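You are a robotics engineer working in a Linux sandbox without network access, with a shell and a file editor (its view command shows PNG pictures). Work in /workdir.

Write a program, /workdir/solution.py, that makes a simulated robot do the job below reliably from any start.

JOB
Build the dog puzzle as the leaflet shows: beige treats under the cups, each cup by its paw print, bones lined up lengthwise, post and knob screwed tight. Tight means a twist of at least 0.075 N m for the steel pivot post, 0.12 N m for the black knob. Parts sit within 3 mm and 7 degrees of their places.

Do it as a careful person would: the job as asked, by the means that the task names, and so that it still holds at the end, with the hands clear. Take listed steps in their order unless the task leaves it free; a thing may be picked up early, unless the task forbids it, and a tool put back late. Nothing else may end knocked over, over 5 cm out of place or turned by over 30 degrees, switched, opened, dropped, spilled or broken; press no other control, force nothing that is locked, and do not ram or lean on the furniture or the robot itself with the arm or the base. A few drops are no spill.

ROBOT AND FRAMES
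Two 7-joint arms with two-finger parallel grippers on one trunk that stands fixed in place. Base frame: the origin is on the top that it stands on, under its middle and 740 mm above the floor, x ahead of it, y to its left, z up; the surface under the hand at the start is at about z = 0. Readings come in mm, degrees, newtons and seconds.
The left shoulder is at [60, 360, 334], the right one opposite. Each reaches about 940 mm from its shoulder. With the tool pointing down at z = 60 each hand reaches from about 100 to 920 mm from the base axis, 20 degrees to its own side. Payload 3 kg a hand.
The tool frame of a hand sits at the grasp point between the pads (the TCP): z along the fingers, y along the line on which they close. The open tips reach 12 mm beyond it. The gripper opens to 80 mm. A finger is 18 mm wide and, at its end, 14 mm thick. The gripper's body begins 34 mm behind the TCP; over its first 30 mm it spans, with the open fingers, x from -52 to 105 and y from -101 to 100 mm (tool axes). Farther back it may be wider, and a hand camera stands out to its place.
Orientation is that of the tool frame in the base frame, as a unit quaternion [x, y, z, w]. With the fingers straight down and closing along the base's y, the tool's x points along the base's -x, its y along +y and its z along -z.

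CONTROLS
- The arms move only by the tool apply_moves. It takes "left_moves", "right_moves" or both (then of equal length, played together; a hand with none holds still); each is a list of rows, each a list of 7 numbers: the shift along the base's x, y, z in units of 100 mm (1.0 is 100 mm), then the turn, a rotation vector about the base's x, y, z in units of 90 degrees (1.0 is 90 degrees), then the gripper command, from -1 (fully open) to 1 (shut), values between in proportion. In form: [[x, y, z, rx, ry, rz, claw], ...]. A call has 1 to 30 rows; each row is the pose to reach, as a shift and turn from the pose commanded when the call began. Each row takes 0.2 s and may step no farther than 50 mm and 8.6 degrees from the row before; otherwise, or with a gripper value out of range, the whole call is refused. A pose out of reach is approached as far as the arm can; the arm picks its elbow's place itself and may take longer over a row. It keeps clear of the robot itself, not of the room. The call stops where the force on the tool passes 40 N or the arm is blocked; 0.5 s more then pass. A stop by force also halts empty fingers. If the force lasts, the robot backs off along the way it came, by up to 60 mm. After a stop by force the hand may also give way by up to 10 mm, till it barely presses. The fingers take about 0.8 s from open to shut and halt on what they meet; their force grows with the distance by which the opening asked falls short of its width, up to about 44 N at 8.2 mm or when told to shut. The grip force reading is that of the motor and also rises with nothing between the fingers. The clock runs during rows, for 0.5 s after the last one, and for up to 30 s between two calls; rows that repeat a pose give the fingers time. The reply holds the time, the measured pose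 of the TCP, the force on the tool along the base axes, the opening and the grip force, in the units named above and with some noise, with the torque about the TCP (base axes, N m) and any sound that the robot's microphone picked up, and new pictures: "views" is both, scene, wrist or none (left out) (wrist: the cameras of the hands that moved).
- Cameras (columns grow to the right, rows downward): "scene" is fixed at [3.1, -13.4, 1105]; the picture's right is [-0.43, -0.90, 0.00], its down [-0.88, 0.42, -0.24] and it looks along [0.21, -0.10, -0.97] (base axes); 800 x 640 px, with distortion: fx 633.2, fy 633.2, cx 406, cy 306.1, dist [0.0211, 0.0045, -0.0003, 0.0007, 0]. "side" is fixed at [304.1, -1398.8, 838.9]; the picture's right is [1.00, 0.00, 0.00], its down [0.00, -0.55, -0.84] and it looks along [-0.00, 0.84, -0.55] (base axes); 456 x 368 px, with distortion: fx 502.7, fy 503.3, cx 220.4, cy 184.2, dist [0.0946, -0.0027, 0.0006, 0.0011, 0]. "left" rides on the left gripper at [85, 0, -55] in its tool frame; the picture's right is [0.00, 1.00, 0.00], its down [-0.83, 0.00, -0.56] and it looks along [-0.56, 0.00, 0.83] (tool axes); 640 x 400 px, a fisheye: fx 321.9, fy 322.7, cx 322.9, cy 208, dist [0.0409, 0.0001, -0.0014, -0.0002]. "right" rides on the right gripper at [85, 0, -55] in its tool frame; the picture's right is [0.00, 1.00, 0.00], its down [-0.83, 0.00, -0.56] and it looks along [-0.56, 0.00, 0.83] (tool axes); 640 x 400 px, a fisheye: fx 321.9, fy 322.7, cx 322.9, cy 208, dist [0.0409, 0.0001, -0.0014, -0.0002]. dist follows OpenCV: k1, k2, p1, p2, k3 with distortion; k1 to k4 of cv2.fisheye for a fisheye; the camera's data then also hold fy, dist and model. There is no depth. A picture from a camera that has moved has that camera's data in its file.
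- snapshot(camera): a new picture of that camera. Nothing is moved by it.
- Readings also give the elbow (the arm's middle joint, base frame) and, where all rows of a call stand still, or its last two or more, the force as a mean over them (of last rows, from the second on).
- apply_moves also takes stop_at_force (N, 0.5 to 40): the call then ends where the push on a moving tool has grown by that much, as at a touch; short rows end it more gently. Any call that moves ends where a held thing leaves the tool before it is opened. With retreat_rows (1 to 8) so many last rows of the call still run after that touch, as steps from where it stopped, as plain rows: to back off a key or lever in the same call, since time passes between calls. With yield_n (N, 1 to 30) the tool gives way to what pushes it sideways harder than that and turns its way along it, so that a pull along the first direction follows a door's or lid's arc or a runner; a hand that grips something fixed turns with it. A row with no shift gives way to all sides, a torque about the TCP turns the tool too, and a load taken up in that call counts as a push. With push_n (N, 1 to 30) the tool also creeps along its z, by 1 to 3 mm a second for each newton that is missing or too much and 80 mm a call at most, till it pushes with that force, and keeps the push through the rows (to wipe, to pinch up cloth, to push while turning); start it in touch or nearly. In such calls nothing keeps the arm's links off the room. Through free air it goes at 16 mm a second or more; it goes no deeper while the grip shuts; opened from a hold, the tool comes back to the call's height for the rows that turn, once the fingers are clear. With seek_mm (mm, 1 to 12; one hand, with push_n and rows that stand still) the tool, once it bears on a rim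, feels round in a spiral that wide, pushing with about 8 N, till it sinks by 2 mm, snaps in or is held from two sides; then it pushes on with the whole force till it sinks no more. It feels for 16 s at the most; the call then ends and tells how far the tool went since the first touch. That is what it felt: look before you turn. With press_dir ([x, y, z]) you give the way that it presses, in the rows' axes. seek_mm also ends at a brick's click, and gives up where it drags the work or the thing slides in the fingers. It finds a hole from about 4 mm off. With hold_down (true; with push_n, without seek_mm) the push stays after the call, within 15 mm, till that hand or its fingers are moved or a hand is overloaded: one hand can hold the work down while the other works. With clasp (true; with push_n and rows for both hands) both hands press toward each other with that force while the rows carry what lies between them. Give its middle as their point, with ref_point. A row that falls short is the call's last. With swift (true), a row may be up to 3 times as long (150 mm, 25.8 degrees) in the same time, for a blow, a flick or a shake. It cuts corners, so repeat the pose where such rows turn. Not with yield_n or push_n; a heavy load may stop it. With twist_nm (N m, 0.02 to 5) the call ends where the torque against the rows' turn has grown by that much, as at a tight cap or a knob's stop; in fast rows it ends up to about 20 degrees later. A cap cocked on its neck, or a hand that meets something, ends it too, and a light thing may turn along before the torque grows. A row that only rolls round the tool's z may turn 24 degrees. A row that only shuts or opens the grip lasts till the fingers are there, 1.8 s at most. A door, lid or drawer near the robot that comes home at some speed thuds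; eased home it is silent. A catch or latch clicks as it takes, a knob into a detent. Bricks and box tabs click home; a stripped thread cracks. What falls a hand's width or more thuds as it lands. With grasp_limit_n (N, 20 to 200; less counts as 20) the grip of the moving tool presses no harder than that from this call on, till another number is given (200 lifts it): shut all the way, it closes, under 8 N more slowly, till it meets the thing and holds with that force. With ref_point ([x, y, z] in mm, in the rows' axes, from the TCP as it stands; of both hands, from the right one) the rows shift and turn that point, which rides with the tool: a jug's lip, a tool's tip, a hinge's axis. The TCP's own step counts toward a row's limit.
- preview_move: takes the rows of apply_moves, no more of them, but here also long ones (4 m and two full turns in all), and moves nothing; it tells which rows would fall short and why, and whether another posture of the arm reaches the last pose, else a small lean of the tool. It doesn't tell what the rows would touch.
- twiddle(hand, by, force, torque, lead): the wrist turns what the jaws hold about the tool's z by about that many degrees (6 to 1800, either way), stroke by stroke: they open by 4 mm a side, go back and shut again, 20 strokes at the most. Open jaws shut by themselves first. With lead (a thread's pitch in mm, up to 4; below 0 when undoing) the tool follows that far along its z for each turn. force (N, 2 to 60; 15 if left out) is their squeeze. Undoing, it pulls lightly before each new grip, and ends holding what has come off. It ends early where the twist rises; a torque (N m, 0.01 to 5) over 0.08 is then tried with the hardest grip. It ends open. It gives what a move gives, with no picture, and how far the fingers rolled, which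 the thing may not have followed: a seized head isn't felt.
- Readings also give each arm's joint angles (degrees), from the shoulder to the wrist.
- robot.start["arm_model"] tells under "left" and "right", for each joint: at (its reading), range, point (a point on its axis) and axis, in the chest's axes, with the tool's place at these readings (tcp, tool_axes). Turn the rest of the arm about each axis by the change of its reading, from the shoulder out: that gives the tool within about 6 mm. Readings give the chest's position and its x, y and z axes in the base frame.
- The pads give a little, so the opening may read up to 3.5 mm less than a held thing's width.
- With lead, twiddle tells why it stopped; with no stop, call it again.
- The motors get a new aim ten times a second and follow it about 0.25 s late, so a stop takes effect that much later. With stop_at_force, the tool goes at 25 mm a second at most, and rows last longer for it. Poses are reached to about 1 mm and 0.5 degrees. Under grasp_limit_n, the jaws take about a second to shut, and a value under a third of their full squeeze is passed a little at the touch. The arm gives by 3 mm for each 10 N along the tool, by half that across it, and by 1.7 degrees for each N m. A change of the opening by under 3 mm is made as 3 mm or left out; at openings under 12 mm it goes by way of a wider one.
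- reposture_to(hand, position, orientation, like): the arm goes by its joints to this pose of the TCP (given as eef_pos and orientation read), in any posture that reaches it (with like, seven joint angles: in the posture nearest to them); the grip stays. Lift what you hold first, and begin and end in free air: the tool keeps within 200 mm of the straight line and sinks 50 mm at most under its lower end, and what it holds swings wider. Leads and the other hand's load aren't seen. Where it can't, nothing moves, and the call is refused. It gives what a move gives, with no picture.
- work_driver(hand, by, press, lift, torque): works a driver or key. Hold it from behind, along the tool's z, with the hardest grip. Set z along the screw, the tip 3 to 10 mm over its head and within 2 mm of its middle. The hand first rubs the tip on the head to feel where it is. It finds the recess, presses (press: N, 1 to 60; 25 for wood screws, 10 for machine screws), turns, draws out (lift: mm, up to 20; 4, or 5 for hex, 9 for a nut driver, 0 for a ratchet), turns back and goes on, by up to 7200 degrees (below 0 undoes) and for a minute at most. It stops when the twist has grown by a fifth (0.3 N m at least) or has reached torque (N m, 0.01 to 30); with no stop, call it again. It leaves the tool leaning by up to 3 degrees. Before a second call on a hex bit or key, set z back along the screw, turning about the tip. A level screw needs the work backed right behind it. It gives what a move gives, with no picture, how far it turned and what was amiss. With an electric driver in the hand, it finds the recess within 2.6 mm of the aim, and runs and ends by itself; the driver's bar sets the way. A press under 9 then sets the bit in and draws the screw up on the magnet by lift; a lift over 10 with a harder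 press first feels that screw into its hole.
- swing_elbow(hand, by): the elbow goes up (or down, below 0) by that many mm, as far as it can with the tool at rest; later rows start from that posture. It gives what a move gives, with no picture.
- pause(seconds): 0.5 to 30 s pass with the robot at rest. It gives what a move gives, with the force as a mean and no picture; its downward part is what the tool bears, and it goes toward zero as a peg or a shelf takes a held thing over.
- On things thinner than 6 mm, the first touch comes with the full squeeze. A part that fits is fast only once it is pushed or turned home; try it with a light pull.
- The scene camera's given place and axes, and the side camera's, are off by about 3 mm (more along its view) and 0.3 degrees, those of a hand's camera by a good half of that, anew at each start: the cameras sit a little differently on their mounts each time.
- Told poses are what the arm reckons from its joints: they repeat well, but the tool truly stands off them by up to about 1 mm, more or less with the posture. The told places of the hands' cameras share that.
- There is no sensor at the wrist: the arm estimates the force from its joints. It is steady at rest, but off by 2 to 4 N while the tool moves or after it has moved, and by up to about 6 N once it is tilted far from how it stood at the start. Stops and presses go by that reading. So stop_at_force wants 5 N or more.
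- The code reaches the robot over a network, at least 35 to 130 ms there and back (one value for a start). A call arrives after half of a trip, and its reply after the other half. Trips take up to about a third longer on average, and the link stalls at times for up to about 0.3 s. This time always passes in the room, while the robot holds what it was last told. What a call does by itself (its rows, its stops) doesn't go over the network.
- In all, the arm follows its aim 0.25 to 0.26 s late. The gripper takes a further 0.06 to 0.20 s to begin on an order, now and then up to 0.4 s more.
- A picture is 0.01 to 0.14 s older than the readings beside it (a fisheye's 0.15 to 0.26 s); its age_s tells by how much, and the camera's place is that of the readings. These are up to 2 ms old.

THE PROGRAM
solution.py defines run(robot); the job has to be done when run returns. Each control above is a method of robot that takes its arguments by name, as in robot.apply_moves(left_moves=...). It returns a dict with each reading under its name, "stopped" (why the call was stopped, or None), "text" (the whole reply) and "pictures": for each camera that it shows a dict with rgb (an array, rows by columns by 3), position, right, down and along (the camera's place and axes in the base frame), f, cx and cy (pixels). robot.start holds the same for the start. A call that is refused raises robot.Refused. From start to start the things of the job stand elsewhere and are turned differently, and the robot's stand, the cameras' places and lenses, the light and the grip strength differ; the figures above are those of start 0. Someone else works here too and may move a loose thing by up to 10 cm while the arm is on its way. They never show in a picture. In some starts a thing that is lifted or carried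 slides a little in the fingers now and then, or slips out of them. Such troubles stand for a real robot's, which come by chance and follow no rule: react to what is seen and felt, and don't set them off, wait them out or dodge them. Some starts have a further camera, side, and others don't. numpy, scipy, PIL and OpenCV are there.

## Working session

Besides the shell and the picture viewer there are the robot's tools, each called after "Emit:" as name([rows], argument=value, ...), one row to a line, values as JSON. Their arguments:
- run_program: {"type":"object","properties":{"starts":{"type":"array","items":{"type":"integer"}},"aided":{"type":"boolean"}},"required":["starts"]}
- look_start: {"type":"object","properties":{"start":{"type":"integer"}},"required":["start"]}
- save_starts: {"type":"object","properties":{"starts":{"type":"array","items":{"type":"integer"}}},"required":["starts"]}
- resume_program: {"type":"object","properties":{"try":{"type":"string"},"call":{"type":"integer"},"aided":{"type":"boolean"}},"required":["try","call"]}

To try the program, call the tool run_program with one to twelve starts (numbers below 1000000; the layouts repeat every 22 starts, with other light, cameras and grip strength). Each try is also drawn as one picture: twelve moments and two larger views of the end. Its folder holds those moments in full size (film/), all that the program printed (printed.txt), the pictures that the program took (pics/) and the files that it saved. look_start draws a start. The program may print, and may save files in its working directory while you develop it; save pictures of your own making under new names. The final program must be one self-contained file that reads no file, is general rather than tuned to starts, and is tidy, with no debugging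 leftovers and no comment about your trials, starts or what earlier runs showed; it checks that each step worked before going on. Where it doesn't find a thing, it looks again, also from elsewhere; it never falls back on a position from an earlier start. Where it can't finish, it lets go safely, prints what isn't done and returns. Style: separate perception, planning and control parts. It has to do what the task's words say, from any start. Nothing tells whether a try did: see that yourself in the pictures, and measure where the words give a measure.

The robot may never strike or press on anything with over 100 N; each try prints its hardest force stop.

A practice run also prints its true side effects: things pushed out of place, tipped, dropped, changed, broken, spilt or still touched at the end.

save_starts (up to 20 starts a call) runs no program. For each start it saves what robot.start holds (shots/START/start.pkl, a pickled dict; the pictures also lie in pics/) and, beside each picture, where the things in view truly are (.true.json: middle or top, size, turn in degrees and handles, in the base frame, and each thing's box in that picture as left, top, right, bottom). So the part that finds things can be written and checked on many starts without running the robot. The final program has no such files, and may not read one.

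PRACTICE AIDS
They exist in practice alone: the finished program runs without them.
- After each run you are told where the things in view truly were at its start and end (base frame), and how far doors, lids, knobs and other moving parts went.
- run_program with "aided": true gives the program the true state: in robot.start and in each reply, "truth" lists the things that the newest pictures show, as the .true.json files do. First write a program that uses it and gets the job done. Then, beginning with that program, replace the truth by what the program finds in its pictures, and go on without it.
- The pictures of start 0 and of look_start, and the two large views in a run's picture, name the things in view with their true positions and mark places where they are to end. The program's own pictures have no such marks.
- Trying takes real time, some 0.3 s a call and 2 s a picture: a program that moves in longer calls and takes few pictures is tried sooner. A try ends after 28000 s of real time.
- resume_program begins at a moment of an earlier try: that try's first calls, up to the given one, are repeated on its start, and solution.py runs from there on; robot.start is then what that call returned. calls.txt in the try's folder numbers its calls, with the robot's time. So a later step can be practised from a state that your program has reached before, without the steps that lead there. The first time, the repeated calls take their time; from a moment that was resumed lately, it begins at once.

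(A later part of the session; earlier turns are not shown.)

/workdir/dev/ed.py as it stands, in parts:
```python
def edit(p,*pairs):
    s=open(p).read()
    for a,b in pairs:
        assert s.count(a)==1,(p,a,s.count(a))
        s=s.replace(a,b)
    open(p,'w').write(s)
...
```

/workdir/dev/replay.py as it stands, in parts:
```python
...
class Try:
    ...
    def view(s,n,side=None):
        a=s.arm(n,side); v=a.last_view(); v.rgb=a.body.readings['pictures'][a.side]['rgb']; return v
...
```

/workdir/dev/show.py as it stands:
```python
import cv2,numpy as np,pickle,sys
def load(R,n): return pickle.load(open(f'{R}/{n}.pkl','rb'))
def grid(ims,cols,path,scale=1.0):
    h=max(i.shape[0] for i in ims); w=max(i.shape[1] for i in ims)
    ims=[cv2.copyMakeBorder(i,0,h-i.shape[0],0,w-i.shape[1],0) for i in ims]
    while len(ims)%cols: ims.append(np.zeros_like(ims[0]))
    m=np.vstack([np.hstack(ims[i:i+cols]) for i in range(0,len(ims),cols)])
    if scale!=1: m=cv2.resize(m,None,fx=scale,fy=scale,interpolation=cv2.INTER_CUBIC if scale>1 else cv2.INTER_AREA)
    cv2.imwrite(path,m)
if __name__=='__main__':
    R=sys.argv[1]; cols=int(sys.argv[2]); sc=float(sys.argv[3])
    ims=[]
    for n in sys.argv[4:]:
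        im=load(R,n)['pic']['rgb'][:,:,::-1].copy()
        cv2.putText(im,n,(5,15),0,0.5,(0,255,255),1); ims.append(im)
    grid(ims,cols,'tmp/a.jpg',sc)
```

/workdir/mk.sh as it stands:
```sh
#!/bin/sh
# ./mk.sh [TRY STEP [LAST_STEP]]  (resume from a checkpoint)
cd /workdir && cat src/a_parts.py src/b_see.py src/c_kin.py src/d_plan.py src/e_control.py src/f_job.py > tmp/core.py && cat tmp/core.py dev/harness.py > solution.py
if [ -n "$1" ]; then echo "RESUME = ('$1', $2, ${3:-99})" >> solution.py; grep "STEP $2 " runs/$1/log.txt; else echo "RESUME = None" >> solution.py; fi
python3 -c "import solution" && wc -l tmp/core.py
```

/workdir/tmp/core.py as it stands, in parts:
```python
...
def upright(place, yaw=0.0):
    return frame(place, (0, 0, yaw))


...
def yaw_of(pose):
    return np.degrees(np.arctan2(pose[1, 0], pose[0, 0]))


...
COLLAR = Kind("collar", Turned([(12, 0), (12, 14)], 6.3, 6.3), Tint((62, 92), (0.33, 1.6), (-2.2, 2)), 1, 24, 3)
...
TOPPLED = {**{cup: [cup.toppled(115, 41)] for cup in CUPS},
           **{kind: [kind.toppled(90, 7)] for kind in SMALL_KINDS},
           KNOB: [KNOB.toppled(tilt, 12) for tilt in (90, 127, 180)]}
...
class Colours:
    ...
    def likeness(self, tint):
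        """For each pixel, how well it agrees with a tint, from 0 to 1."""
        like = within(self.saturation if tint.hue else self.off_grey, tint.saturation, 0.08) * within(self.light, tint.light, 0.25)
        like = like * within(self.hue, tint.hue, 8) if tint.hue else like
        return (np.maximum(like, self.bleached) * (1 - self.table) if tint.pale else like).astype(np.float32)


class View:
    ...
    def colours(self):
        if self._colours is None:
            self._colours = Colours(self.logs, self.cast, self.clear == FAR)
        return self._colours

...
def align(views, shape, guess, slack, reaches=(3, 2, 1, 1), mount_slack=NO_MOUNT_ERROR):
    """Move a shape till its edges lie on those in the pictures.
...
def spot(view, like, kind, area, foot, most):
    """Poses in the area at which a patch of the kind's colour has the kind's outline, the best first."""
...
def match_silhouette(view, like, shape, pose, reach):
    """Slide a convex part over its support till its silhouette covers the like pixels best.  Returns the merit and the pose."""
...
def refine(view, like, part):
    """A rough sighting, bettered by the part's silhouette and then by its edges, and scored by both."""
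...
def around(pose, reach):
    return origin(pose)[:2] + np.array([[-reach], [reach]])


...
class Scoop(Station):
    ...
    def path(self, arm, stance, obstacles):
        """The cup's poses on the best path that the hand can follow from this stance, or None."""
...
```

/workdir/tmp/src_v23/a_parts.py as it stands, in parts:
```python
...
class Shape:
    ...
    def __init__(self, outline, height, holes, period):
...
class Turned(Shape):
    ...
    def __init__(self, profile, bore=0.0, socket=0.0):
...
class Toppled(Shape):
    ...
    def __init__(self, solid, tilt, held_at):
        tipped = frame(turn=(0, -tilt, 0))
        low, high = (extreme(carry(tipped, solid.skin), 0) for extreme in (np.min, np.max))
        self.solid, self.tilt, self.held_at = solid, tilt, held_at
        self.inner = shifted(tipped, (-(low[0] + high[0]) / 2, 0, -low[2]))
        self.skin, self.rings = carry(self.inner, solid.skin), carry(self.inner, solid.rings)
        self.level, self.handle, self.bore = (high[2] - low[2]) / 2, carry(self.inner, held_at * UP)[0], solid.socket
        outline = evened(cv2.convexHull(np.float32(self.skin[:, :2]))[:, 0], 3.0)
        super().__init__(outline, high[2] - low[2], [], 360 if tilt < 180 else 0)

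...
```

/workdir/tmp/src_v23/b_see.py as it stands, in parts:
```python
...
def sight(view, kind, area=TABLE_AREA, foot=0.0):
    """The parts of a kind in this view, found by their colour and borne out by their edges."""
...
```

```bash
cd /workdir && python3 dev/pics.py 098_start1130 337,339,341,345,347,364, 3 0.9; sed -n '1,/^class World/p' src/b_see.py | sed -n '/^def sight(/,/^def measure_base/p' | head -190; cat dev/replay.py
```

```text
def sight(view, kind, area=TABLE_AREA, foot=0.0):
    """The parts of a kind in this view, found by their colour and borne out by their edges."""
    like = view.colours.likeness(kind.tint)
    parts = [refine(view, like, part) for part in spot(view, like, kind, area, foot, kind.count + (4 if kind.shape.radius < 20 else 1))]
    parts = [part for part in parts if part.score > 0.25
             and (kind.shape.period or kind in CUPS or hollow(view, part) == bool(kind.shape.bore))]
    return sorted(parts, key=lambda part: -part.score)


def match_askew(view, like, part):
    """A rough sighting of a flat part, bettered with its height and its tilt left free."""
    def merits(poses):
        means = []
        for points in (shape.face, shape.halo):
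            spots = np.array([[carry(pose, lifted(points, z)) for z in (0, shape.height)] for pose in poses])
            seen = view.shows(spots).all(1)
            means.append(((sample(like, view.project(spots)).min(1) * seen).mean(1), seen.mean(1)))
        return standing_out(*means)

    shape, pose = part.kind.shape, part.pose
    nudges = lattice(*[(0, -1, 1)] * 6)
    for step in (8, 8, 8, 8, 6, 6, 6, 4, 4, 4, 2, 2):
        axes = np.array([(0.5, 0, 0), (0, 0.5, 0), unit(carry(inverse(pose), view.eye))])
        nearby = [pose @ frame(nudge[:3] @ axes, nudge[3:] * (1, 0.6, 0.4)) for nudge in step * nudges[abs(nudges).sum(1) < 3]]
        pose = nearby[merits(nearby).argmax()]
    fit = max((align([view], shape, pose @ frame(turn=(roll, 0, 0)), (4, 4, 5, 6, 4, 4), (5, 3, 2, 1)) for roll in (0, -12, 12)),
              key=lambda fit: fit.support)
    return Part(part.kind, fit.pose, 0.8 * merits([fit.pose])[0] * fit.support)


def sight_askew(view, kind, area):
    """The places where this view shows a flat part that has fallen on to other things."""
    like = view.colours.likeness(kind.tint)
    parts = [match_askew(view, like, part) for foot in (15, 50) for part in spot(view, like, kind, area, foot, 2)]
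    return [part for part in parts if part.score > 0.25 and part.pose[2, 2] > 0.65 and part.pose[2, 3] > 4]


def recognise(view, part):
    """A part that its edges alone show to be still about where it was, in a list, which is empty if they don't."""
    fit = align([view], part.kind.shape, part.pose, (4, 4, 0, 0, 0, 4 if part.kind.shape.period else 0), (4, 2, 1))
    return [Part(part.kind, fit.pose, 0.55 * fit.support)] if fit.support > 0.75 and fit.shown > 0.7 else []


def around(pose, reach):
    return origin(pose)[:2] + np.array([[-reach], [reach]])


def overlap(part, other):
    """Whether two sightings claim the same place."""
    return any(a.kind.shape.depth(carry(inverse(a.pose), origin(b.pose))[None])[0] > -5
               for a, b in ((part, other), (other, part)))


def measure_held(view, kind, tool, hold):
    """Where a part is between the fingers.  It may have slid down since it was taken, or swung about the pads."""
    shape = kind.shape
    slack = (0.6, 0.3, 2.5, 0.3, 1.0, 0.5 if shape.period else 0)
    fit = align([view], shape, tool @ hold, slack)
    guesses = [tool @ hold @ frame(-slide * UP) for slide in np.arange(5, min(shape.height - kind.tip_height, 27), 5)]
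    guesses += [tool @ frame(turn=(0, swing, 0)) @ hold for swing in (-13, -6, 6, 13)]
    others = [align([view], shape, guess, np.multiply(slack, 1.5)) for guess in guesses if fit.support < 0.68]
    return max([fit, *others], key=lambda other: other.support + 0.12 * (other is fit))


def trace(view, shape, pose, reach):
    """Guesses at the pose of a flat part that has been pushed or turned: those at which the lines on its top meet the most edges."""
    slopes = [view.contrast(np.roll(view.sharp, 1, axis), np.roll(view.sharp, -1, axis)) for axis in (0, 1)]
    strength = np.clip((np.hypot(*slopes) / max(view.grain, 0.012) - 2) / 4, 0, 1)
    cell, half = 2.0, int(shape.radius / 2) + 2
    edges, _ = view.plan(strength, around(pose, cell * half + reach), pose[2, 3] + shape.height, cell)
    edges = cv2.GaussianBlur(edges, (0, 0), 1) - cv2.GaussianBlur(edges, (0, 0), 3)
    guesses = []
    for turn in range(-90, 90, 3):
        turned, lines = pose @ upright((0, 0, 0), turn), np.zeros((2 * half, 2 * half), np.float32)
        lines[tuple(np.rint(shape.top[:, :3] @ turned[:2, :3].T / cell + half).astype(int).T)] = 1 / len(shape.top)
        _, merit, _, best = cv2.minMaxLoc(cv2.matchTemplate(edges, lines, cv2.TM_CCORR))
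        guesses.append((merit, shifted(turned, (*(cell * np.array(best[::-1]) - reach), 0))))
    return [guess for _, guess in sorted(guesses, key=lambda pair: -pair[0])[:3]]


def measure_base(view, shape, pose, reach):
"""Offline access to a try: rec(R)[n] = (name, kwargs, reply) of call n; view(R,n,side) builds a View."""
import sys,glob,pickle,os,re; sys.path.insert(0,'/workdir/dev'); sys.path.insert(0,'/workdir')
import numpy as np, cv2
src=open('/workdir/tmp/core.py').read()
def note(*a): print(*[np.round(v,2) if isinstance(v,(np.ndarray,float)) else v for v in a])
exec(src)
from show import grid
np.set_printoptions(precision=2,suppress=True,linewidth=190)
class Try:
    def __init__(s,R):
        s.R=glob.glob(f'/workdir/runs/{R}*')[0]; s.rec=pickle.load(open(s.R+'/rec.pkl','rb')); s.log=open(s.R+'/log.txt').read().split('\n')
        s.files={}; cnt={}
        fs={c:sorted(glob.glob(f'{s.R}/pics/*_{c}.png'),key=lambda f:int(os.path.basename(f).split('_')[0])) for c in('left','right','scene','side')}
        for n,(name,kw,rep) in enumerate(s.rec):
            if isinstance(rep,dict):
                for c in rep.get('pictures',{}):
                    k=cnt.get(c,0); cnt[c]=k+1
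                    if k<len(fs[c]): s.files[n,c]=fs[c][k]
        s.mount={}; s.cast={}
        for l in s.log:
            m=re.search(r'calib (\w+) \[([^\]]*)\]',l)
            if m: s.mount[m[1]]=np.array(m[2].split(),float)
    def reply(s,n):
        rep=dict(s.rec[n][2]); rep['pictures']={c:dict(p,rgb=cv2.imread(s.files[n,c])[:,:,::-1].copy()) for c,p in rep.get('pictures',{}).items()}
        return rep
    def robot(s):
        class Rb: start=s.rec[0][2]; Refused=KeyError
        return Rb
    def body(s,n):
        b=Body(s.robot()); b.readings=s.reply(n)
        for a in b.arms: a.aim=a.pose; a.mount=s.mount.get(a.side,NO_MOUNT_ERROR)
        return b
    def arm(s,n,side=None):
        b=s.body(n); side=side or [c for c in b.readings['pictures'] if c in('left','right')][0]
        a=b.arms[side=='right']
        if side not in s.cast and s.rec[1][0]=='skipped': s.cast[side]=pickle.load(open(s.R+'/check.pkl','rb'))[0]['arms'][side=='right']['cast']
        if side not in s.cast:
            k=min(k for k,c in s.files if c==side and k>0); a0=s.body(k).arms[side=='right']; s.cast[side]=a0.last_view().cast
        a.cast=s.cast[side]; return a
    def view(s,n,side=None):
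        a=s.arm(n,side); v=a.last_view(); v.rgb=a.body.readings['pictures'][a.side]['rgb']; return v
    def truth(s,n,name=''):
        return [t for t in s.rec[n][2].get('truth',[]) if name in t['name']]
    def calls(s,pat): return [int(l.split()[0][1:]) for l in s.log if re.search(pat,l) and l.startswith('#')]
def crop(v,pts,size=400,m=12,marks=None,mask=False):
    uv=v.project(pts); uv=np.clip(uv,0,(639,399))
    lo=np.maximum(uv.min(0).astype(int)-m,0); hi=uv.max(0).astype(int)+m
    S=size/max(hi-lo); rgb=v.rgb.astype(np.float32)
    if mask: rgb=rgb*(0.6+0.4*(v.clear==FAR)[...,None])
    im=cv2.resize(rgb[lo[1]:hi[1],lo[0]:hi[0],::-1],None,fx=S,fy=S,interpolation=cv2.INTER_CUBIC)
    im=np.clip(im*min(3,235/np.percentile(im,99.5)),0,255).astype(np.uint8)
    for k,mk in enumerate(marks or []):
        for p in (v.project(mk)-lo+.5)*S-.5: cv2.circle(im,(int(round(p[0])),int(round(p[1]))),1,[(255,0,255),(0,255,0),(255,255,0)][k],-1)
    return im
def edges_of(v,shape,pose): return carry(pose,v.visible_edges(shape,pose)[0][:,:3])
def full(v,mask=True): return (v.rgb[:,:,::-1]*((0.55+0.45*(v.clear==FAR)[...,None]) if mask else 1)).astype(np.uint8)
```

View /workdir/tmp/a.png

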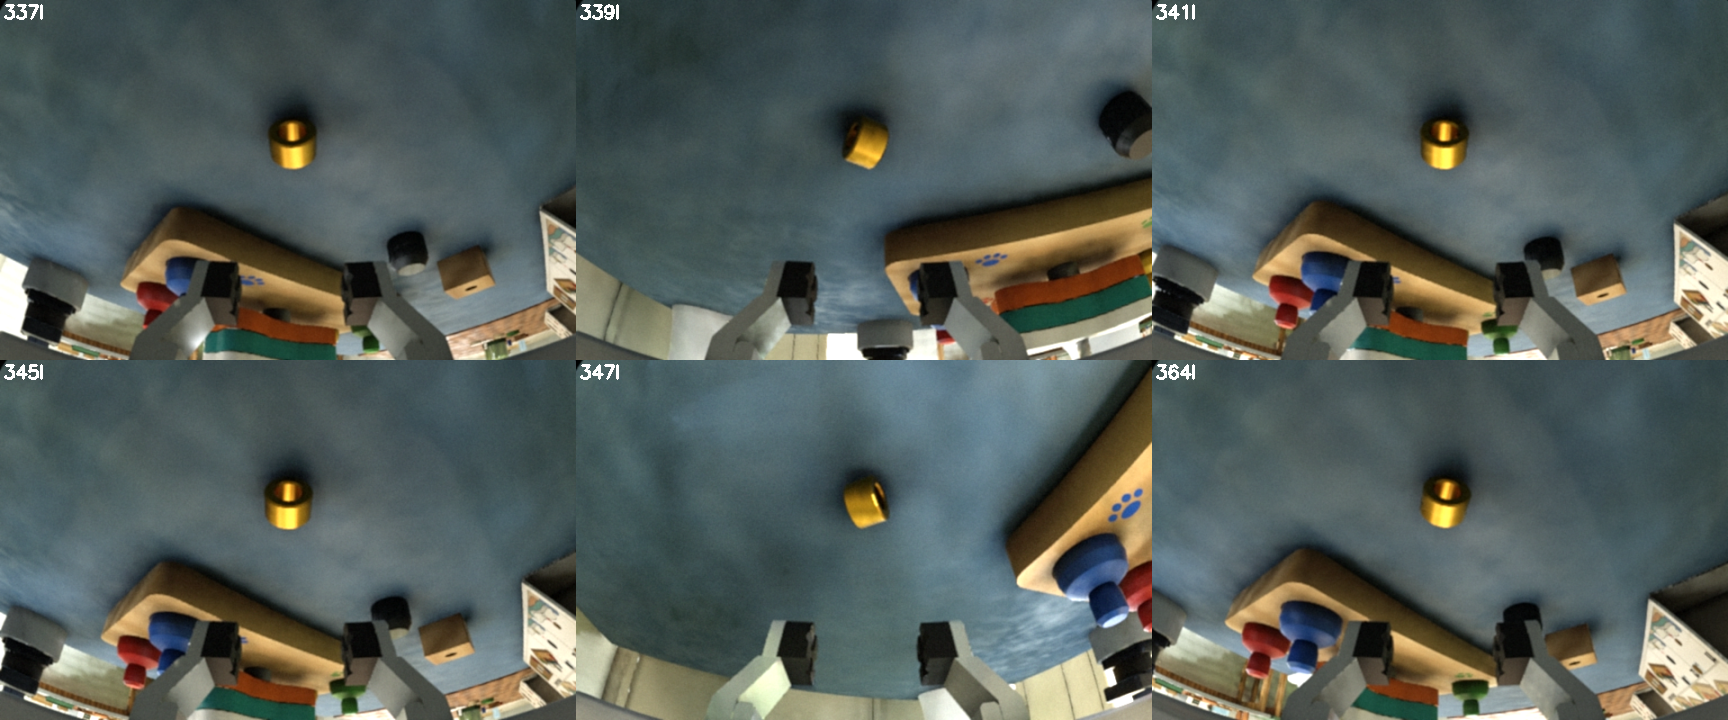

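```bash
cd /workdir && sed -n '/^def align(/,/^def sight(/p' src/b_see.py
```

```text
def align(views, shape, guess, slack, reaches=(3, 2, 1, 1), mount_slack=NO_MOUNT_ERROR):
    """Move a shape till its edges lie on those in the pictures.

    The slack says how far off the guess may be, along and about the shape's own
    axes.  With a mount slack, the views' common mounting error is solved for too.
    """
    sigma = np.r_[slack, mount_slack].astype(float)
    loose = np.flatnonzero(sigma)
    state, mounts = np.zeros(12), [view.mount for view in views]

    def settle(values):
        if np.any(mount_slack):
            for view, mount in zip(views, mounts):
                view.remount(mount + values[6:])
        return guess @ frame(values[:3], values[3:6])

    def misses(values):
        pose = settle(values)
        return np.concatenate([((view.project(carry(pose, points)) - found) * normals).sum(1)
                               for view, points, found, normals in matches])

    for reach in reaches:
        pose, matches, trust = settle(state), [], []
        for view in views:
            lines, _ = view.visible_edges(shape, pose)
            if len(lines) > 5:
                found, normals, _, strength = view.find_edges(placed_lines(pose, lines), reach)
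                matches.append((view, lines[:, :3], found, normals))
                trust.append(np.clip((strength - 1.5) / 6, 0, 1))
        if not matches:
            return Fit(guess, 0.0, 0.0)
        for _ in range(4):
            miss = misses(state)
            slopes = np.stack([(misses(state + 0.01 * np.eye(12)[k]) - miss) / 0.01 for k in loose], 1)
            weights = np.concatenate(trust) / (1 + (miss / max(0.6, 0.3 * reach)) ** 2)
            normal = slopes.T @ (slopes * weights[:, None]) + np.diag(sigma[loose] ** -2)
            state[loose] -= np.linalg.solve(normal, slopes.T @ (weights * miss) + state[loose] / sigma[loose] ** 2)
    return check_fit(views, shape, settle(state))


def check_fit(views, shape, pose):
    """How well the pictures bear out a shape at this pose."""
    agreeing, shares = [np.zeros(0)], []
    for view in views:
        lines, share = view.visible_edges(shape, pose)
        shares.append(share)
        if len(lines) > 5:
            lines = placed_lines(pose, lines)
            _, _, offsets, strength = view.find_edges(lines, 1)
            agreeing.append((strength > 3) & (abs(offsets) < np.maximum(1.0, 0.6 * view.scale(lines[:, :3]))))
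    agreeing = np.concatenate(agreeing)
    return Fit(pose, agreeing.sum() / max(len(agreeing), 12), float(np.mean(shares)))


def standing_out(face, halo):
    """How well a patch stands out, from the shares of its face and of the halo round it that are (like it, in sight)."""
    return face[0] / np.maximum(face[1], 0.75) - halo[0] - 0.3 * (1 - halo[1])


def spot(view, like, kind, area, foot, most):
    """Poses in the area at which a patch of the kind's colour has the kind's outline, the best first."""
    shape = kind.shape
    cell = 1.5 if shape.radius < 40 else 3.0
    area = area + np.array([[-1], [1]]) * (shape.radius + 10)
    like, seen = view.plan(like, area, foot + shape.level, cell)
    stride = int(np.ceil(shape.radius / 12 / cell))
    seeds = np.argwhere(cv2.GaussianBlur(like, (0, 0), 8 / cell)[::stride, ::stride] > 0.15) * stride * cell + area[0]
    layers = np.dstack([like, seen.astype(np.float32)])

    def merits(guesses):
        turn = np.exp(1j * np.radians(guesses[:, 2:]))
        means = []
        for points in (shape.face, shape.halo):
            spots = turn * (points @ (1, 1j)) + ((guesses[:, :2] - area[0]) @ (1, 1j))[:, None]
            means.append(sample(layers, np.stack([spots.imag, spots.real], -1) / cell).mean(1).T)
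        return standing_out(*means)

    if not len(seeds):
        return []
    yaws = np.arange(0, shape.period, 10) if shape.period else [0]
    guesses = np.vstack([lifted(seeds, yaw) for yaw in yaws])
    scores = np.concatenate([merits(chunk) for chunk in np.array_split(guesses, 1 + len(guesses) // 2000)])
    nudges = lattice((-1, 0, 1), (-1, 0, 1), (-1, 0, 1) if shape.period else (0,))
    found = []
    while len(found) < most and scores.max() > 0.2:
        best = guesses[scores.argmax()]
        for step in (3, 3, 2, 1, 1):
            nearby = best + step * nudges
            best = nearby[merits(nearby).argmax()]
        found.append(Part(kind, upright((best[0], best[1], foot), best[2]), merits(best[None])[0]))
        scores[scores.argmax()] = 0
        scores[length(guesses[:, :2] - best[:2]) < 1.5 * shape.radius] = 0
    return found


def match_silhouette(view, like, shape, pose, reach):
    """Slide a convex part over its support till its silhouette covers the like pixels best.  Returns the merit and the pose."""
    rings = view.project(carry(pose, shape.rings))
    middle = carry(pose, shape.height / 2 * UP)
    rim, span = (int(np.clip(size * view.scale(middle), 2, 50)) for size in (5, reach))
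    corner = np.floor(rings.min((0, 1))).astype(int) - rim - 2
    size = np.minimum(np.ptp(rings, axis=(0, 1)).astype(int), 400) + 2 * rim + 6
    face = np.zeros(size[::-1], np.uint8)
    for piece in zip(rings, rings[1:]):
        cv2.fillConvexPoly(face, cv2.convexHull(np.rint(8 * (np.vstack(piece) - corner)).astype(np.int32)), 1, shift=3)
    halo = (cv2.distanceTransform(1 - face, cv2.DIST_L2, 3) <= rim + 1) - cv2.dilate(face, np.ones((3, 3)))
    pixels = lattice(*(np.arange(-span, count + span) for count in size[::-1]))[:, ::-1] + corner
    seen = sample(view.clear, pixels) > length(middle - view.eye)
    layers = [layer.reshape(size[::-1] + 2 * span).astype(np.float32) for layer in (sample(like, pixels) * seen, seen)]
    _, merit, _, best = cv2.minMaxLoc(standing_out(*(
        [cv2.matchTemplate(layer, (mask / mask.sum()).astype(np.float32), cv2.TM_CCORR) for layer in layers] for mask in (face, halo))))
    slopes = view.project(middle + np.eye(3)[:2]) - view.project(middle)
    return merit, shifted(pose, (*np.linalg.solve(slopes.T, np.subtract(best, span)), 0))


def hollow(view, part):
    """Whether the middle of a round part's top is clearly darker than the ring round it."""
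    middle, ring = (sample(view.logs, view.project(carry(part.pose, lifted(circle(radius), part.kind.shape.height))))
                    for radius in (2.5, 8.7))
    return ring[:, 0].mean() - middle[:, 0].mean() > 0.3


def refine(view, like, part):
    """A rough sighting, bettered by the part's silhouette and then by its edges, and scored by both."""
    kind, shape = part.kind, part.kind.shape
    slack = (5, 5, 2, 0.3, 0.3, 5) if kind is BOARD else (5, 5, 0, 0, 0, 5 if shape.period else 0)
    guesses = [(part.score, part.pose @ upright((0, 0, 0), turn)) for turn in range(0, 360 if shape.period == 360 else 1, 15)]
    for reach in (45, 15) if kind is BOARD else (20, 6) if kind.standing else (10,) if shape.radius < 40 else ():
        guesses = sorted((match_silhouette(view, like, shape, pose, reach) for _, pose in guesses), key=lambda guess: -guess[0])
    if shape is TREAT:      # a shaded flank is missing from its patch of colour, so it may stand nearer than it seems
        guesses += [(merit, shifted(pose, 7 * unit((view.eye - origin(pose)) * (1, 1, 0)))) for merit, pose in guesses]
    fits = [(merit, align([view], shape, pose, slack, (12, 8, 5, 3, 1) if kind is BOARD else (3, 2, 1))) for merit, pose in guesses[:8]]
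    merit, fit = max(fits, key=lambda pair: pair[0] * pair[1].support)
    return Part(kind, upright((*origin(fit.pose)[:2], part.pose[2, 3]), yaw_of(fit.pose)), merit * fit.support)


def sight(view, kind, area=TABLE_AREA, foot=0.0):
```

```bash
cd /workdir && ./mk.sh && cat > tmp/t.py <<'EOF'
import sys; sys.path.insert(0,'dev')
from replay import *
T=Try('098_start1130'); kind=TOPPLED[COLLAR][0]; shape=kind.shape; ims=[]
for n in (337,339,341,345,364):
    v=T.view(n); like=v.colours.likeness(kind.tint); area=around(upright((434,-66,0)),130)
    part=spot(v,like,kind,area,0,2)[0]
    guesses = [(part.score, part.pose @ upright((0, 0, 0), turn)) for turn in range(0, 180, 15)]
    for reach in (20,6): guesses=[match_silhouette(v,like,shape,p,reach) for _,p in guesses]
    fits=[(m,align([v],shape,p,(5,5,0,0,0,5),(3,2,1))) for m,p in guesses]
    print(n,*[f'{yaw_of(p)%180:.0f}>{yaw_of(f.pose)%180:.0f}:{m:.2f}*{f.support:.2f}' for (m,f),(_,p) in zip(fits,guesses)])
    r=refine(v,like,part); print('   ->',yaw_of(r.pose)%180,r.score)
EOF
python3 tmp/t.py
```

```text
2419 tmp/core.py
337 143>144:0.78*0.42 158>160:0.90*0.45 173>167:0.89*0.45 8>6:0.86*0.32 23>25:0.85*0.44 38>42:0.86*0.52 53>52:0.85*0.55 68>66:0.86*0.43 83>79:0.86*0.33 98>101:0.87*0.39 113>114:0.88*0.42 128>135:0.79*0.44
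   -> 159.54643348289733 0.4072736040238411
339 65>60:0.83*0.47 80>79:0.75*0.42 95>91:0.78*0.35 110>109:0.76*0.32 125>122:0.74*0.26 140>133:0.71*0.46 155>158:0.69*0.35 170>170:0.69*0.46 5>1:0.71*0.33 20>17:0.72*0.41 35>45:0.77*0.51 50>51:0.84*0.67
   -> 50.612940091582686 0.572221606008468
341 138>135:0.75*0.32 153>158:0.82*0.41 168>166:0.88*0.46 3>178:0.87*0.35 18>20:0.86*0.41 33>41:0.86*0.49 48>46:0.86*0.50 63>56:0.86*0.51 78>76:0.86*0.43 93>90:0.87*0.34 108>110:0.89*0.43 123>121:0.87*0.49
   -> 120.95651003350848 0.4385312500820365
345 143>143:0.74*0.27 158>158:0.87*0.40 173>167:0.88*0.42 8>6:0.86*0.32 23>25:0.86*0.47 38>43:0.86*0.59 53>52:0.85*0.55 68>59:0.86*0.52 83>78:0.86*0.39 98>101:0.87*0.41 113>112:0.89*0.48 128>122:0.82*0.43
   -> 111.65010790567929 0.45065946348251834
364 141>141:0.78*0.26 156>161:0.78*0.40 171>169:0.84*0.38 6>7:0.86*0.38 21>25:0.87*0.38 36>42:0.87*0.57 51>46:0.86*0.54 66>63:0.86*0.34 81>76:0.85*0.46 96>97:0.87*0.37 111>115:0.91*0.45 126>122:0.90*0.46
   -> 122.09338030051035 0.41539611354950934
```

```bash
cd /workdir && python3 - <<'EOF'
import sys; sys.path.insert(0,'dev')
from ed import edit
edit('src/b_see.py',('for merit, pose in guesses[:8]]','for merit, pose in guesses]'))
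EOF
./mk.sh && cat > tmp/t.py <<'EOF'
import sys,time; sys.path.insert(0,'dev')
from replay import *
T=Try('098_start1130'); kind=TOPPLED[COLLAR][0]
for n in (337,339,341,343,345,347,350,353,356,359,364):
    v=T.view(n); t=time.time(); r=sight(v,kind,around(upright((434,-66,0)),130)); 
    print(n,[(round(yaw_of(p.pose)),round(p.score,2)) for p in r],f'{time.time()-t:.1f}s')
EOF
python3 tmp/t.py; N=12 python3 dev/sum.py 098 2>&1 | cut -c1-200 | sed -n '/1129/,$p'; grep -h "PRINT\|SLIP\|FAILED\|CRASH" runs/098_start1120/log.txt runs/098_start1126/log.txt | cut -c1-150; for s in $(seq 1120 1131); do echo $s $(grep -c "twiddle True" runs/098_start$s/log.txt) $(grep "rest knob\|rest post" runs/098_start$s/log.txt | cut -d' ' -f3-); done
```

```text
2419 tmp/core.py
337 [(-128, np.float64(0.47))] 1.7s
339 [(-129, np.float64(0.57))] 1.7s
341 [(-139, np.float64(0.45))] 1.6s
343 [(50, np.float64(0.58))] 1.5s
345 [(52, np.float64(0.5))] 1.8s
347 [(-132, np.float64(0.58))] 1.7s
350 [(50, np.float64(0.54))] 0.3s
353 [(-135, np.float64(0.53))] 1.6s
356 [(48, np.float64(0.54))] 0.3s
359 [(-136, np.float64(0.53))] 1.5s
364 [(42, np.float64(0.5))] 1.5s
== 098_start1129
 0 beige tre|#22 t63 seen [290.5 85.1 0.0] 0.72 10.37 False
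 7 green cup|#132 t261 seen [528.3 230.5 0.0] 0.70 12.77 False
 8 post     |#163 t416 twiddle True 545.00 [286.7, -117.5, 97.0]
 10 orange b|#182 t447 plan orange bone [181.2 -477.6 0.0] right 22.79 -18.96 (p=-31, o=57.0, s=0.0, k=0.0, tip=0.0, higher=0.0, wall=False) [-
 14 brown tr|#287 t648 rest brown treat [3.1 0.0 2.4] 0.00 0.75 1.00
 16 white bo|#318 t706 lower True 29.66 [-0.1 0.4 29.7] [-0.4 0.3 1.8]
 16 white bo|#318 t706 seek [-0.1 0.4 29.7]
 16 white bo|#319 t706 lower True 29.56 [-0.2 0.3 29.6] [-1.2 0.2 1.0]
 16 white bo|#320 t711    stopped: stopped in row 3 (right hand): it sank and bears again, or is held from two sides; the commanded pose is now
 16 white bo|#320 t711 seek [-1.0 0.4 -0.8]
== 098_start1130
 5 blue cup |#117 t236 lower True 4.62 [0.1 0.2 4.6] [-0.4 0.6 1.6]
 5 blue cup |#117 t236 seek [0.1 0.2 4.6]
 5 blue cup |#118 t238 lower True 4.22 [0.1 0.2 4.2] [0.9 0.6 -0.2]
 5 blue cup |#119 t244    stopped: stopped in row 3 (right hand): it sank and bears again, or is held from two sides; the commanded pose is now
 5 blue cup |#119 t244 seek [0.5 -1.0 -0.6]
 6 yellow cu|#131 t268    stopped: stopped in row 3 (left hand): the held thing left the tool; the commanded pose is now the measured one
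 6 yellow cu|#131 t268 SLIP apply_moves left [427.0 -130.5 77.1] from [428.0 -131.0 47.9] w 0.00
 6 yellow cu|#131 t268 PRINT the part slipped out of the fingers
 7 green cup|#153 t312 bottom [602.4 137.7 -0.0] 0.54 0.97 [-0.2 0.4 45.6]
 8 post     |#180 t438 twiddle True 371.00 [259.6, -220.8, 96.8]
 13 teal bon|#253 t562 search [263.1 -271.3] True
 13 teal bon|#267 t591 held [0.5 0.8 -3.6] [-0.2 0.9 0.4] 0.94 0.57 33.70
...
 17 collar  |#408 t908    stopped: stopped in row 3 (left hand): it sank and bears again, or is held from two sides; the commanded pose is now 
 17 collar  |#408 t908 seek [-1.4 1.2 -0.9]
== 098_start1131
 3 beige tre|#71 t159 plan yellow cup [461.7 347.4 0.0] right 11.81 60.00 (p=36, o=0, s=0.0, k=0.0, tip=0.0, higher=0.0, wall=False) [60.0 51.8
 3 beige tre|#83 t186 rake [164.5 387.2 0.0] 0.77 [194.1 363.5 75.5] [207.5 398.8 55.5] 20.00
 3 beige tre|#93 t203 held [0.5 4.9 0.1] [5.7 -0.4 -0.0] 0.74 0.88 21.00
 11 brown tr|#256 t583 rest brown treat [2.0 2.1 1.2] 0.00 0.40 1.00
 12 brown tr|#265 t600 steer [8.9 -28.9 -19.2 22.7 37.9 44.9 121.9] [-3.9 0.1 5.2 -0.1 -2.8 0.2 1.7]
 12 brown tr|#267 t606 steered [-4.5 0.2 6.1 -0.2 -3.5 0.3 1.8]
 15 brown tr|#318 t699 base teal bone [-1.3 1.3 -0.7] -0.01 0.68 0.64
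#325 t694 SLIP apply_moves left [176.0 -79.0 44.8] from [176.1 -78.8 15.2] w 0.00
#325 t694 PRINT the part slipped out of the fingers
#334 t714 SLIP apply_moves left [177.3 -78.9 45.3] from [177.3 -79.3 14.5] w 0.00
#334 t714 PRINT the part slipped out of the fingers
#360 t768 PRINT the white bone isn't between the fingers
1120 2 rest post [-1.6 -0.6 -2.2] 0.00 0.76 1.00 rest knob [-0.3 -0.3 0.4] 0.00 0.89 1.00
1121 2 rest post [-0.9 -1.0 -2.3] 0.00 0.68 1.00 rest knob [0.3 -0.2 -0.2] 0.00 0.87 1.00
1122 2 rest post [-1.8 0.2 -2.4] 0.00 0.78 1.00 rest knob [0.2 -0.6 1.0] 0.00 0.89 1.00
1123 2 rest post [-0.4 -1.2 -2.0] 0.00 0.72 1.00 rest knob [0.5 -1.0 1.0] 0.00 0.74 1.00
1124 2 rest post [-1.9 -1.3 -2.7] 0.00 0.76 1.00 rest knob [0.1 0.4 0.9] 0.00 0.93 1.00
1125 2 rest post [-0.6 1.2 -2.0] 0.00 0.73 1.00 rest knob [-0.0 0.2 0.5] 0.00 0.86 1.00
1126 2 rest post [-1.4 1.0 -1.8] 0.00 0.74 1.00 rest knob [-0.3 -0.4 1.8] 0.00 0.88 1.00
1127 2 rest post [-0.9 -1.6 -2.6] 0.00 0.76 1.00 rest knob [-0.1 -0.4 1.2] 0.00 0.90 1.00
1128 2 rest post [-1.9 0.2 -2.2] 0.00 0.81 1.00 rest knob [0.8 0.3 1.4] 0.00 0.83 1.00
1129 2 rest post [-1.0 -1.3 -1.9] 0.00 0.72 1.00 rest knob [1.0 0.0 1.8] 0.00 0.88 1.00
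1130 2 rest post [-1.0 -0.5 -1.7] 0.00 0.80 1.00 rest knob [0.3 0.1 0.9] 0.00 0.88 1.00
1131 2 rest post [0.3 2.0 -2.9] 0.00 0.76 1.00 rest knob [0.3 -0.4 1.2] 0.00 0.87 1.00
```

```bash
cd /workdir && ls runs/098_start1129; head -30 dev/endpos3.py; cat dev/scen_topple2.py
```

```text
calls.txt
check.pkl
film
film.png
log.txt
pics
printed.txt
rec.pkl
solution.py
"""Aided runs: the treats' true offsets over time (mean over all readings in a step, which averages the rounding somewhat)."""
import pickle,glob,sys,re,numpy as np,collections
z=lambda t:complex(*t['centre'][:2])
S=collections.defaultdict(list); big=[]
for f in sorted(glob.glob('runs/0[3-9]*_start*/rec.pkl')):
    r=pickle.load(open(f,'rb')); log=open(f.replace('rec.pkl','log.txt')).read()
    steps=[(int(a),int(b)) for a,b in re.findall(r'#(\d+) t\d+ STEP (\d+)',log)]
    if len(steps)<19: continue
    D=collections.defaultdict(list)
    for n,(nm,kw,rep) in enumerate(r):
        T=(rep.get('truth') if isinstance(rep,dict) else None) or []
        st=max([s for c,s in steps if c<n],default=-1)
        for t in T:
            if 'treat' not in t['name'] or 'bone' in t['name'] or t['centre'][2]<20 or t['tilt']>5: continue
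            h=t['centre'][2]; k='beige' if 'beige' in t['name'] else 'low' if h<65 else 'high'
            if abs(h-dict(beige=22,low=56.5,high=77.5)[k])>1.6: continue
            base=[b for b in T if dict(beige='board',low='orange',high='teal')[k] in b['name']]
            if not base: continue
            u=np.exp(1j*np.radians(base[0]['yaw'])); C=np.array([complex(a,b) for a in(-122,122) for b in(-42,42)] if k=='beige' else [-51,51]); p=(z(t)-z(base[0]))/u; j=np.argmin(abs(C-p))
            if abs(p-C[j])<6: D[k,j,st].append(p-C[j])
    for (k,j,st),v in D.items():
        S[k,st].append(abs(np.mean(v)))
        if st==18 and abs(np.mean(v))>2.7: big.append((f.split('/')[1],k,[(s,round(float(abs(np.mean(D[k,j,s]))),1)) for s in range(19) if (k,j,s) in D][::1 if k!='beige' else 3]))
for (k,st),v in sorted(S.items()):
    if st in (3,7,8,9,10,12,13,15,16,17,18): print(k,st,len(v),np.percentile(v,[50,90,97,99,100]).round(1))
for b in big: print(*b)

# dev scenario: topple parts on purpose, shift them with chosen grips, then fetch them normally
_lg, _er = list_grips, Planner.errand
def _no(): raise Setback('cannot stage')
def _forced(self, seat, choose):
    global list_grips
    list_grips = lambda kind, rough=False: choose(kind) if rough else _lg(kind)
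    Planner.errand = lambda s, parts, target: s.staged(parts[0], target, np.inf) or _no()
    try:
        errand, view = self.approach(self.target(seat)); self.take(errand, view)
    finally:
        list_grips = _lg; Planner.errand = _er
    spot = origin(self.load.aside.pose)[:2]
    self.put_aside()
    for v in self.look_at(spot, 200):
        self.world.observe(v, around(frame((*spot, 0)), 200))
        note('now', [(round(float(p.kind.shape.height)), origin(p.pose).round().tolist(), round(yaw_of(p.pose)), round(float(p.score), 2)) for p in self.world.best(seat.kind)])
def _build(self):
    self.persist(self.survey)
    seats = leaflet_steps(self.cups)
    for k, tests in PLAN:
        seat = seats[k]; note('SCEN', seat.kind.name)
        with self.watching():
            _forced(self, seat, _lg)
            self.world.strays.add(seat.kind)
            _forced(self, seat, lambda kind: [Grip(kind.grip_width, 29, tip=-94 if kind in CUPS else -74), Grip(kind.grip_width, -45, tip=74)])
        for test in tests:
            note('SCEN test', test)
            with self.watching():
                if not self.world.best(seat.kind)[0].kind.standing: raise Setback('not toppled')
                _forced(self, seat, lambda kind: [g for g in _lg(kind, True) if not g.tip and eval(test, globals(), dict(g=g))])
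                continue
            with self.watching(): self.recover(self.setback)
        with self.watching():
            self.persist(lambda attempt: self.fetch(seat))
            self.persist(lambda attempt: self.put_aside())
    self.withdraw()
Builder.build = _build
_off = 'length(np.array([g.offset, g.side])) > 6'
PLAN = [(4, ['g.higher == 12', 'g.higher > 20', 'g.higher > 20 and g.side']),
        (9, ['g.skew % 180 == 45 and ' + _off, 'g.skew % 180 == 22.5 and ' + _off, 'g.skew % 180 == 67.5 and ' + _off, 'g.skew % 180 == 90 and ' + _off]),
        (18, ['g.skew % 180 == 45 and ' + _off, 'g.skew % 180 == 112.5 and ' + _off])]
```

```bash
cd /workdir && python3 - <<'EOF'
import sys; sys.path.insert(0,'dev')
from ed import edit
edit('src/a_parts.py',('''        super().__init__(outline, high[2] - low[2], [], 360 if tilt < 180 else 0)''',
'''        ends_alike = not np.ptp(solid.profile[:, 0])
        super().__init__(outline, high[2] - low[2], [], 0 if tilt == 180 else 180 if ends_alike else 360)'''))
edit('src/b_see.py',('for turn in range(0, 360 if shape.period == 360 else 1, 15)]','for turn in range(0, kind.standing and shape.period or 1, 15)]'))
EOF
grep -n "period" src/b_see.py src/f_job.py | cut -c1-190; ./mk.sh && python3 tmp/t.py && cat dev/scen_topple2.py >> solution.py && echo "PLAN = [(17, []), (9, []), (17, []), (9, []), (11, []), (18, [])]" >> solution.py
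```

```text
src/b_see.py:262:    yaws = np.arange(0, shape.period, 10) if shape.period else [0]
src/b_see.py:265:    nudges = lattice((-1, 0, 1), (-1, 0, 1), (-1, 0, 1) if shape.period else (0,))
src/b_see.py:308:    slack = (5, 5, 2, 0.3, 0.3, 5) if kind is BOARD else (5, 5, 0, 0, 0, 5 if shape.period else 0)
src/b_see.py:309:    guesses = [(part.score, part.pose @ upright((0, 0, 0), turn)) for turn in range(0, kind.standing and shape.period or 1, 15)]
src/b_see.py:324:             and (kind.shape.period or kind in CUPS or hollow(view, part) == bool(kind.shape.bore))]
src/b_see.py:358:    fit = align([view], part.kind.shape, part.pose, (4, 4, 0, 0, 0, 4 if part.kind.shape.period else 0), (4, 2, 1))
src/b_see.py:375:    slack = (0.6, 0.3, 2.5, 0.3, 1.0, 0.5 if shape.period else 0)
src/b_see.py:412:    return measure_base(view, shape, pose, 6) if shape.period else align([view], shape, pose, (2, 2, 2, 0, 0, 0))
src/b_see.py:548:        parts += [part for kind in strays if kind.shape.period for part in sight_askew(view, kind, area)]
src/f_job.py:61:        return pose @ upright((0, 0, 0), 180 * np.round(turn / 180) if self.kind.shape.period else turn) @ inverse(self.hold)
src/f_job.py:229:        period, turn = part.kind.shape.period, yaw_of(old_pose) - yaw_of(part.pose)
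src/f_job.py:230:        return part.pose @ upright((0, 0, 0), period * np.round(turn / period) if period else turn) @ inverse(old_pose) @ grasp
src/f_job.py:238:        pose = align([view, close], shape, part.pose, [3] * 6 if part.askew else (3, 3, 0.7, 0, 0, 3 if shape.period else 0)).pose
src/f_job.py:257:        view = arm.go(raised(arm.aim, HOVER - 30), step=25, look=bool(shape.period))
src/f_job.py:297:        if length(motion(arm.aim, tool)[1]) > 8 + 10 * bool(kind.shape.period):
src/f_job.py:526:                return self.line_up(seat, part) if seat.kind.shape.period else None
2420 tmp/core.py
337 [(-128, np.float64(0.47))] 1.0s
339 [(-129, np.float64(0.58))] 1.0s
341 [(-129, np.float64(0.46))] 1.0s
343 [(50, np.float64(0.63))] 0.8s
345 [(-137, np.float64(0.5))] 1.0s
347 [(48, np.float64(0.59))] 1.0s
350 [(48, np.float64(0.52))] 0.2s
353 [(-138, np.float64(0.46))] 0.9s
356 [(48, np.float64(0.54))] 0.2s
359 [(-136, np.float64(0.53))] 0.9s
364 [(-138, np.float64(0.49))] 1.0s
```

Emit:
run_program(starts=[470,483], aided=true)

```text
start 470: the program ran to its end; ended at 517 s after 235 calls; force stops 0; side effects: none; picture: runs/099_start470/film.png
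truly, at the start (base frame, mm): puzzle board middle [261.0, -222.0, 15.0], turned -87.0 degrees; beige dog treat middle [155.0, -20.0, 8.0], turned -15.0 degrees; red hiding cup middle [296.0, 145.0, 26.0], turned -104.0 degrees; beige dog treat middle [69.0, 73.0, 8.0], turned 148.0 degrees; blue hiding cup middle [81.0, 172.0, 26.0], turned -95.0 degrees; beige dog treat middle [283.0, 5.0, 8.0], turned 163.0 degrees; yellow hiding cup middle [427.0, -130.0, 26.0], turned 96.0 degrees; beige dog treat middle [322.0, 75.0, 8.0], turned -73.0 degrees; green hiding cup middle [603.0, 137.0, 26.0], turned -62.0 degrees; orange treat bone middle [191.0, -523.0, 11.0], turned -68.0 degrees; brown dog treat middle [338.0, 13.0, 8.0], turned -105.0 degrees; brown dog treat middle [361.0, 169.0, 8.0], turned 0.0 degrees; teal treat bone middle [315.0, -519.0, 11.0], turned -101.0 degrees; brown dog treat middle [584.0, -35.0, 8.0], turned 115.0 degrees; brown dog treat middle [458.0, 82.0, 8.0], turned -114.0 degrees; white cover bone middle [473.0, -504.0, 8.0], turned -67.0 degrees
truly, at the end (base frame, mm): puzzle board middle [261.0, -222.0, 15.0], turned -87.0 degrees; beige dog treat middle [155.0, -20.0, 8.0], turned -15.0 degrees; red hiding cup middle [296.0, 145.0, 26.0], turned -104.0 degrees; beige dog treat middle [69.0, 73.0, 8.0], turned 148.0 degrees; blue hiding cup middle [81.0, 172.0, 26.0], turned -95.0 degrees; beige dog treat middle [283.0, 5.0, 8.0], turned 163.0 degrees; yellow hiding cup middle [427.0, -130.0, 26.0], turned 96.0 degrees; beige dog treat middle [322.0, 75.0, 8.0], turned -73.0 degrees; green hiding cup middle [603.0, 137.0, 26.0], turned -62.0 degrees; orange treat bone middle [191.0, -523.0, 11.0], turned -68.0 degrees; brown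 dog treat middle [338.0, 13.0, 8.0], turned -105.0 degrees; brown dog treat middle [361.0, 169.0, 8.0], turned 0.0 degrees; teal treat bone middle [315.0, -519.0, 11.0], turned -101.0 degrees; brown dog treat middle [584.0, -35.0, 8.0], turned 115.0 degrees; brown dog treat middle [458.0, 82.0, 8.0], turned -114.0 degrees; white cover bone middle [473.0, -504.0, 8.0], turned -67.0 degrees
the part slipped out of the fingers
CRASH                           ~~~~~~~~~~~^^^^^^
  File "solution.py", line 2279, in target
    return Station(seat.kind, seat.pose(seat.release, self.world.built(seat.base).pose), 4.0)
                                                      ~~~~~~~~~~~~~~~~^^^^^^^^^^^
  File "solution.py", line 821, in built
    return next(part for part in (self.board, *self.fitted) if part.kind is kind)
StopIteration

start 483: the program ran to its end; ended at 637 s after 271 calls; force stops 0; side effects: none; picture: runs/099_start483/film.png
truly, at the start (base frame, mm): puzzle board middle [303.0, -211.0, 15.0], turned -100.0 degrees; beige dog treat middle [121.0, -50.0, 8.0], turned -70.0 degrees; red hiding cup middle [362.0, 225.0, 26.0], turned 112.0 degrees; beige dog treat middle [243.0, 51.0, 8.0], turned -114.0 degrees; blue hiding cup middle [278.0, 200.0, 26.0], turned 109.0 degrees; beige dog treat middle [370.0, -6.0, 8.0], turned -98.0 degrees; yellow hiding cup middle [568.0, -120.0, 26.0], turned -97.0 degrees; beige dog treat middle [222.0, 98.0, 8.0], turned -82.0 degrees; green hiding cup middle [554.0, 146.0, 26.0], turned -76.0 degrees; orange treat bone middle [132.0, -530.0, 11.0], turned 5.0 degrees; brown dog treat middle [439.0, 15.0, 8.0], turned -114.0 degrees; brown dog treat middle [315.0, 120.0, 8.0], turned 168.0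 degrees; teal treat bone middle [276.0, -510.0, 11.0], turned -108.0 degrees; brown dog treat middle [567.0, 30.0, 8.0], turned -27.0 degrees; brown dog treat middle [424.0, 104.0, 8.0], turned 52.0 degrees; white cover bone middle [447.0, -526.0, 8.0], turned -1.0 degrees
truly, at the end (base frame, mm): puzzle board middle [303.0, -211.0, 15.0], turned -100.0 degrees; beige dog treat middle [121.0, -50.0, 8.0], turned -70.0 degrees; red hiding cup middle [362.0, 225.0, 26.0], turned 112.0 degrees; beige dog treat middle [243.0, 51.0, 8.0], turned -114.0 degrees; blue hiding cup middle [278.0, 200.0, 26.0], turned 109.0 degrees; beige dog treat middle [370.0, -6.0, 8.0], turned -98.0 degrees; yellow hiding cup middle [568.0, -120.0, 26.0], turned -97.0 degrees; beige dog treat middle [222.0, 98.0, 8.0], turned -82.0 degrees; green hiding cup middle [554.0, 146.0, 26.0], turned -76.0 degrees; orange treat bone middle [132.0, -530.0, 11.0], turned 5.0 degrees; brown dog treat middle [439.0, 15.0, 8.0], turned -114.0 degrees; brown dog treat middle [315.0, 120.0, 8.0], turned 168.0 degrees; teal treat bone middle [276.0, -510.0, 11.0], turned -108.0 degrees; brown dog treat middle [567.0, 30.0, 8.0], turned -27.0 degrees; brown dog treat middle [424.0, 104.0, 8.0], turned 52.0 degrees; white cover bone middle [447.0, -526.0, 8.0], turned -1.0 degrees
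CRASH                           ~~~~~~~~~~~^^^^^^
  File "solution.py", line 2279, in target
    return Station(seat.kind, seat.pose(seat.release, self.world.built(seat.base).pose), 4.0)
                                                      ~~~~~~~~~~~~~~~~^^^^^^^^^^^
  File "solution.py", line 821, in built
    return next(part for part in (self.board, *self.fitted) if part.kind is kind)
StopIteration
```

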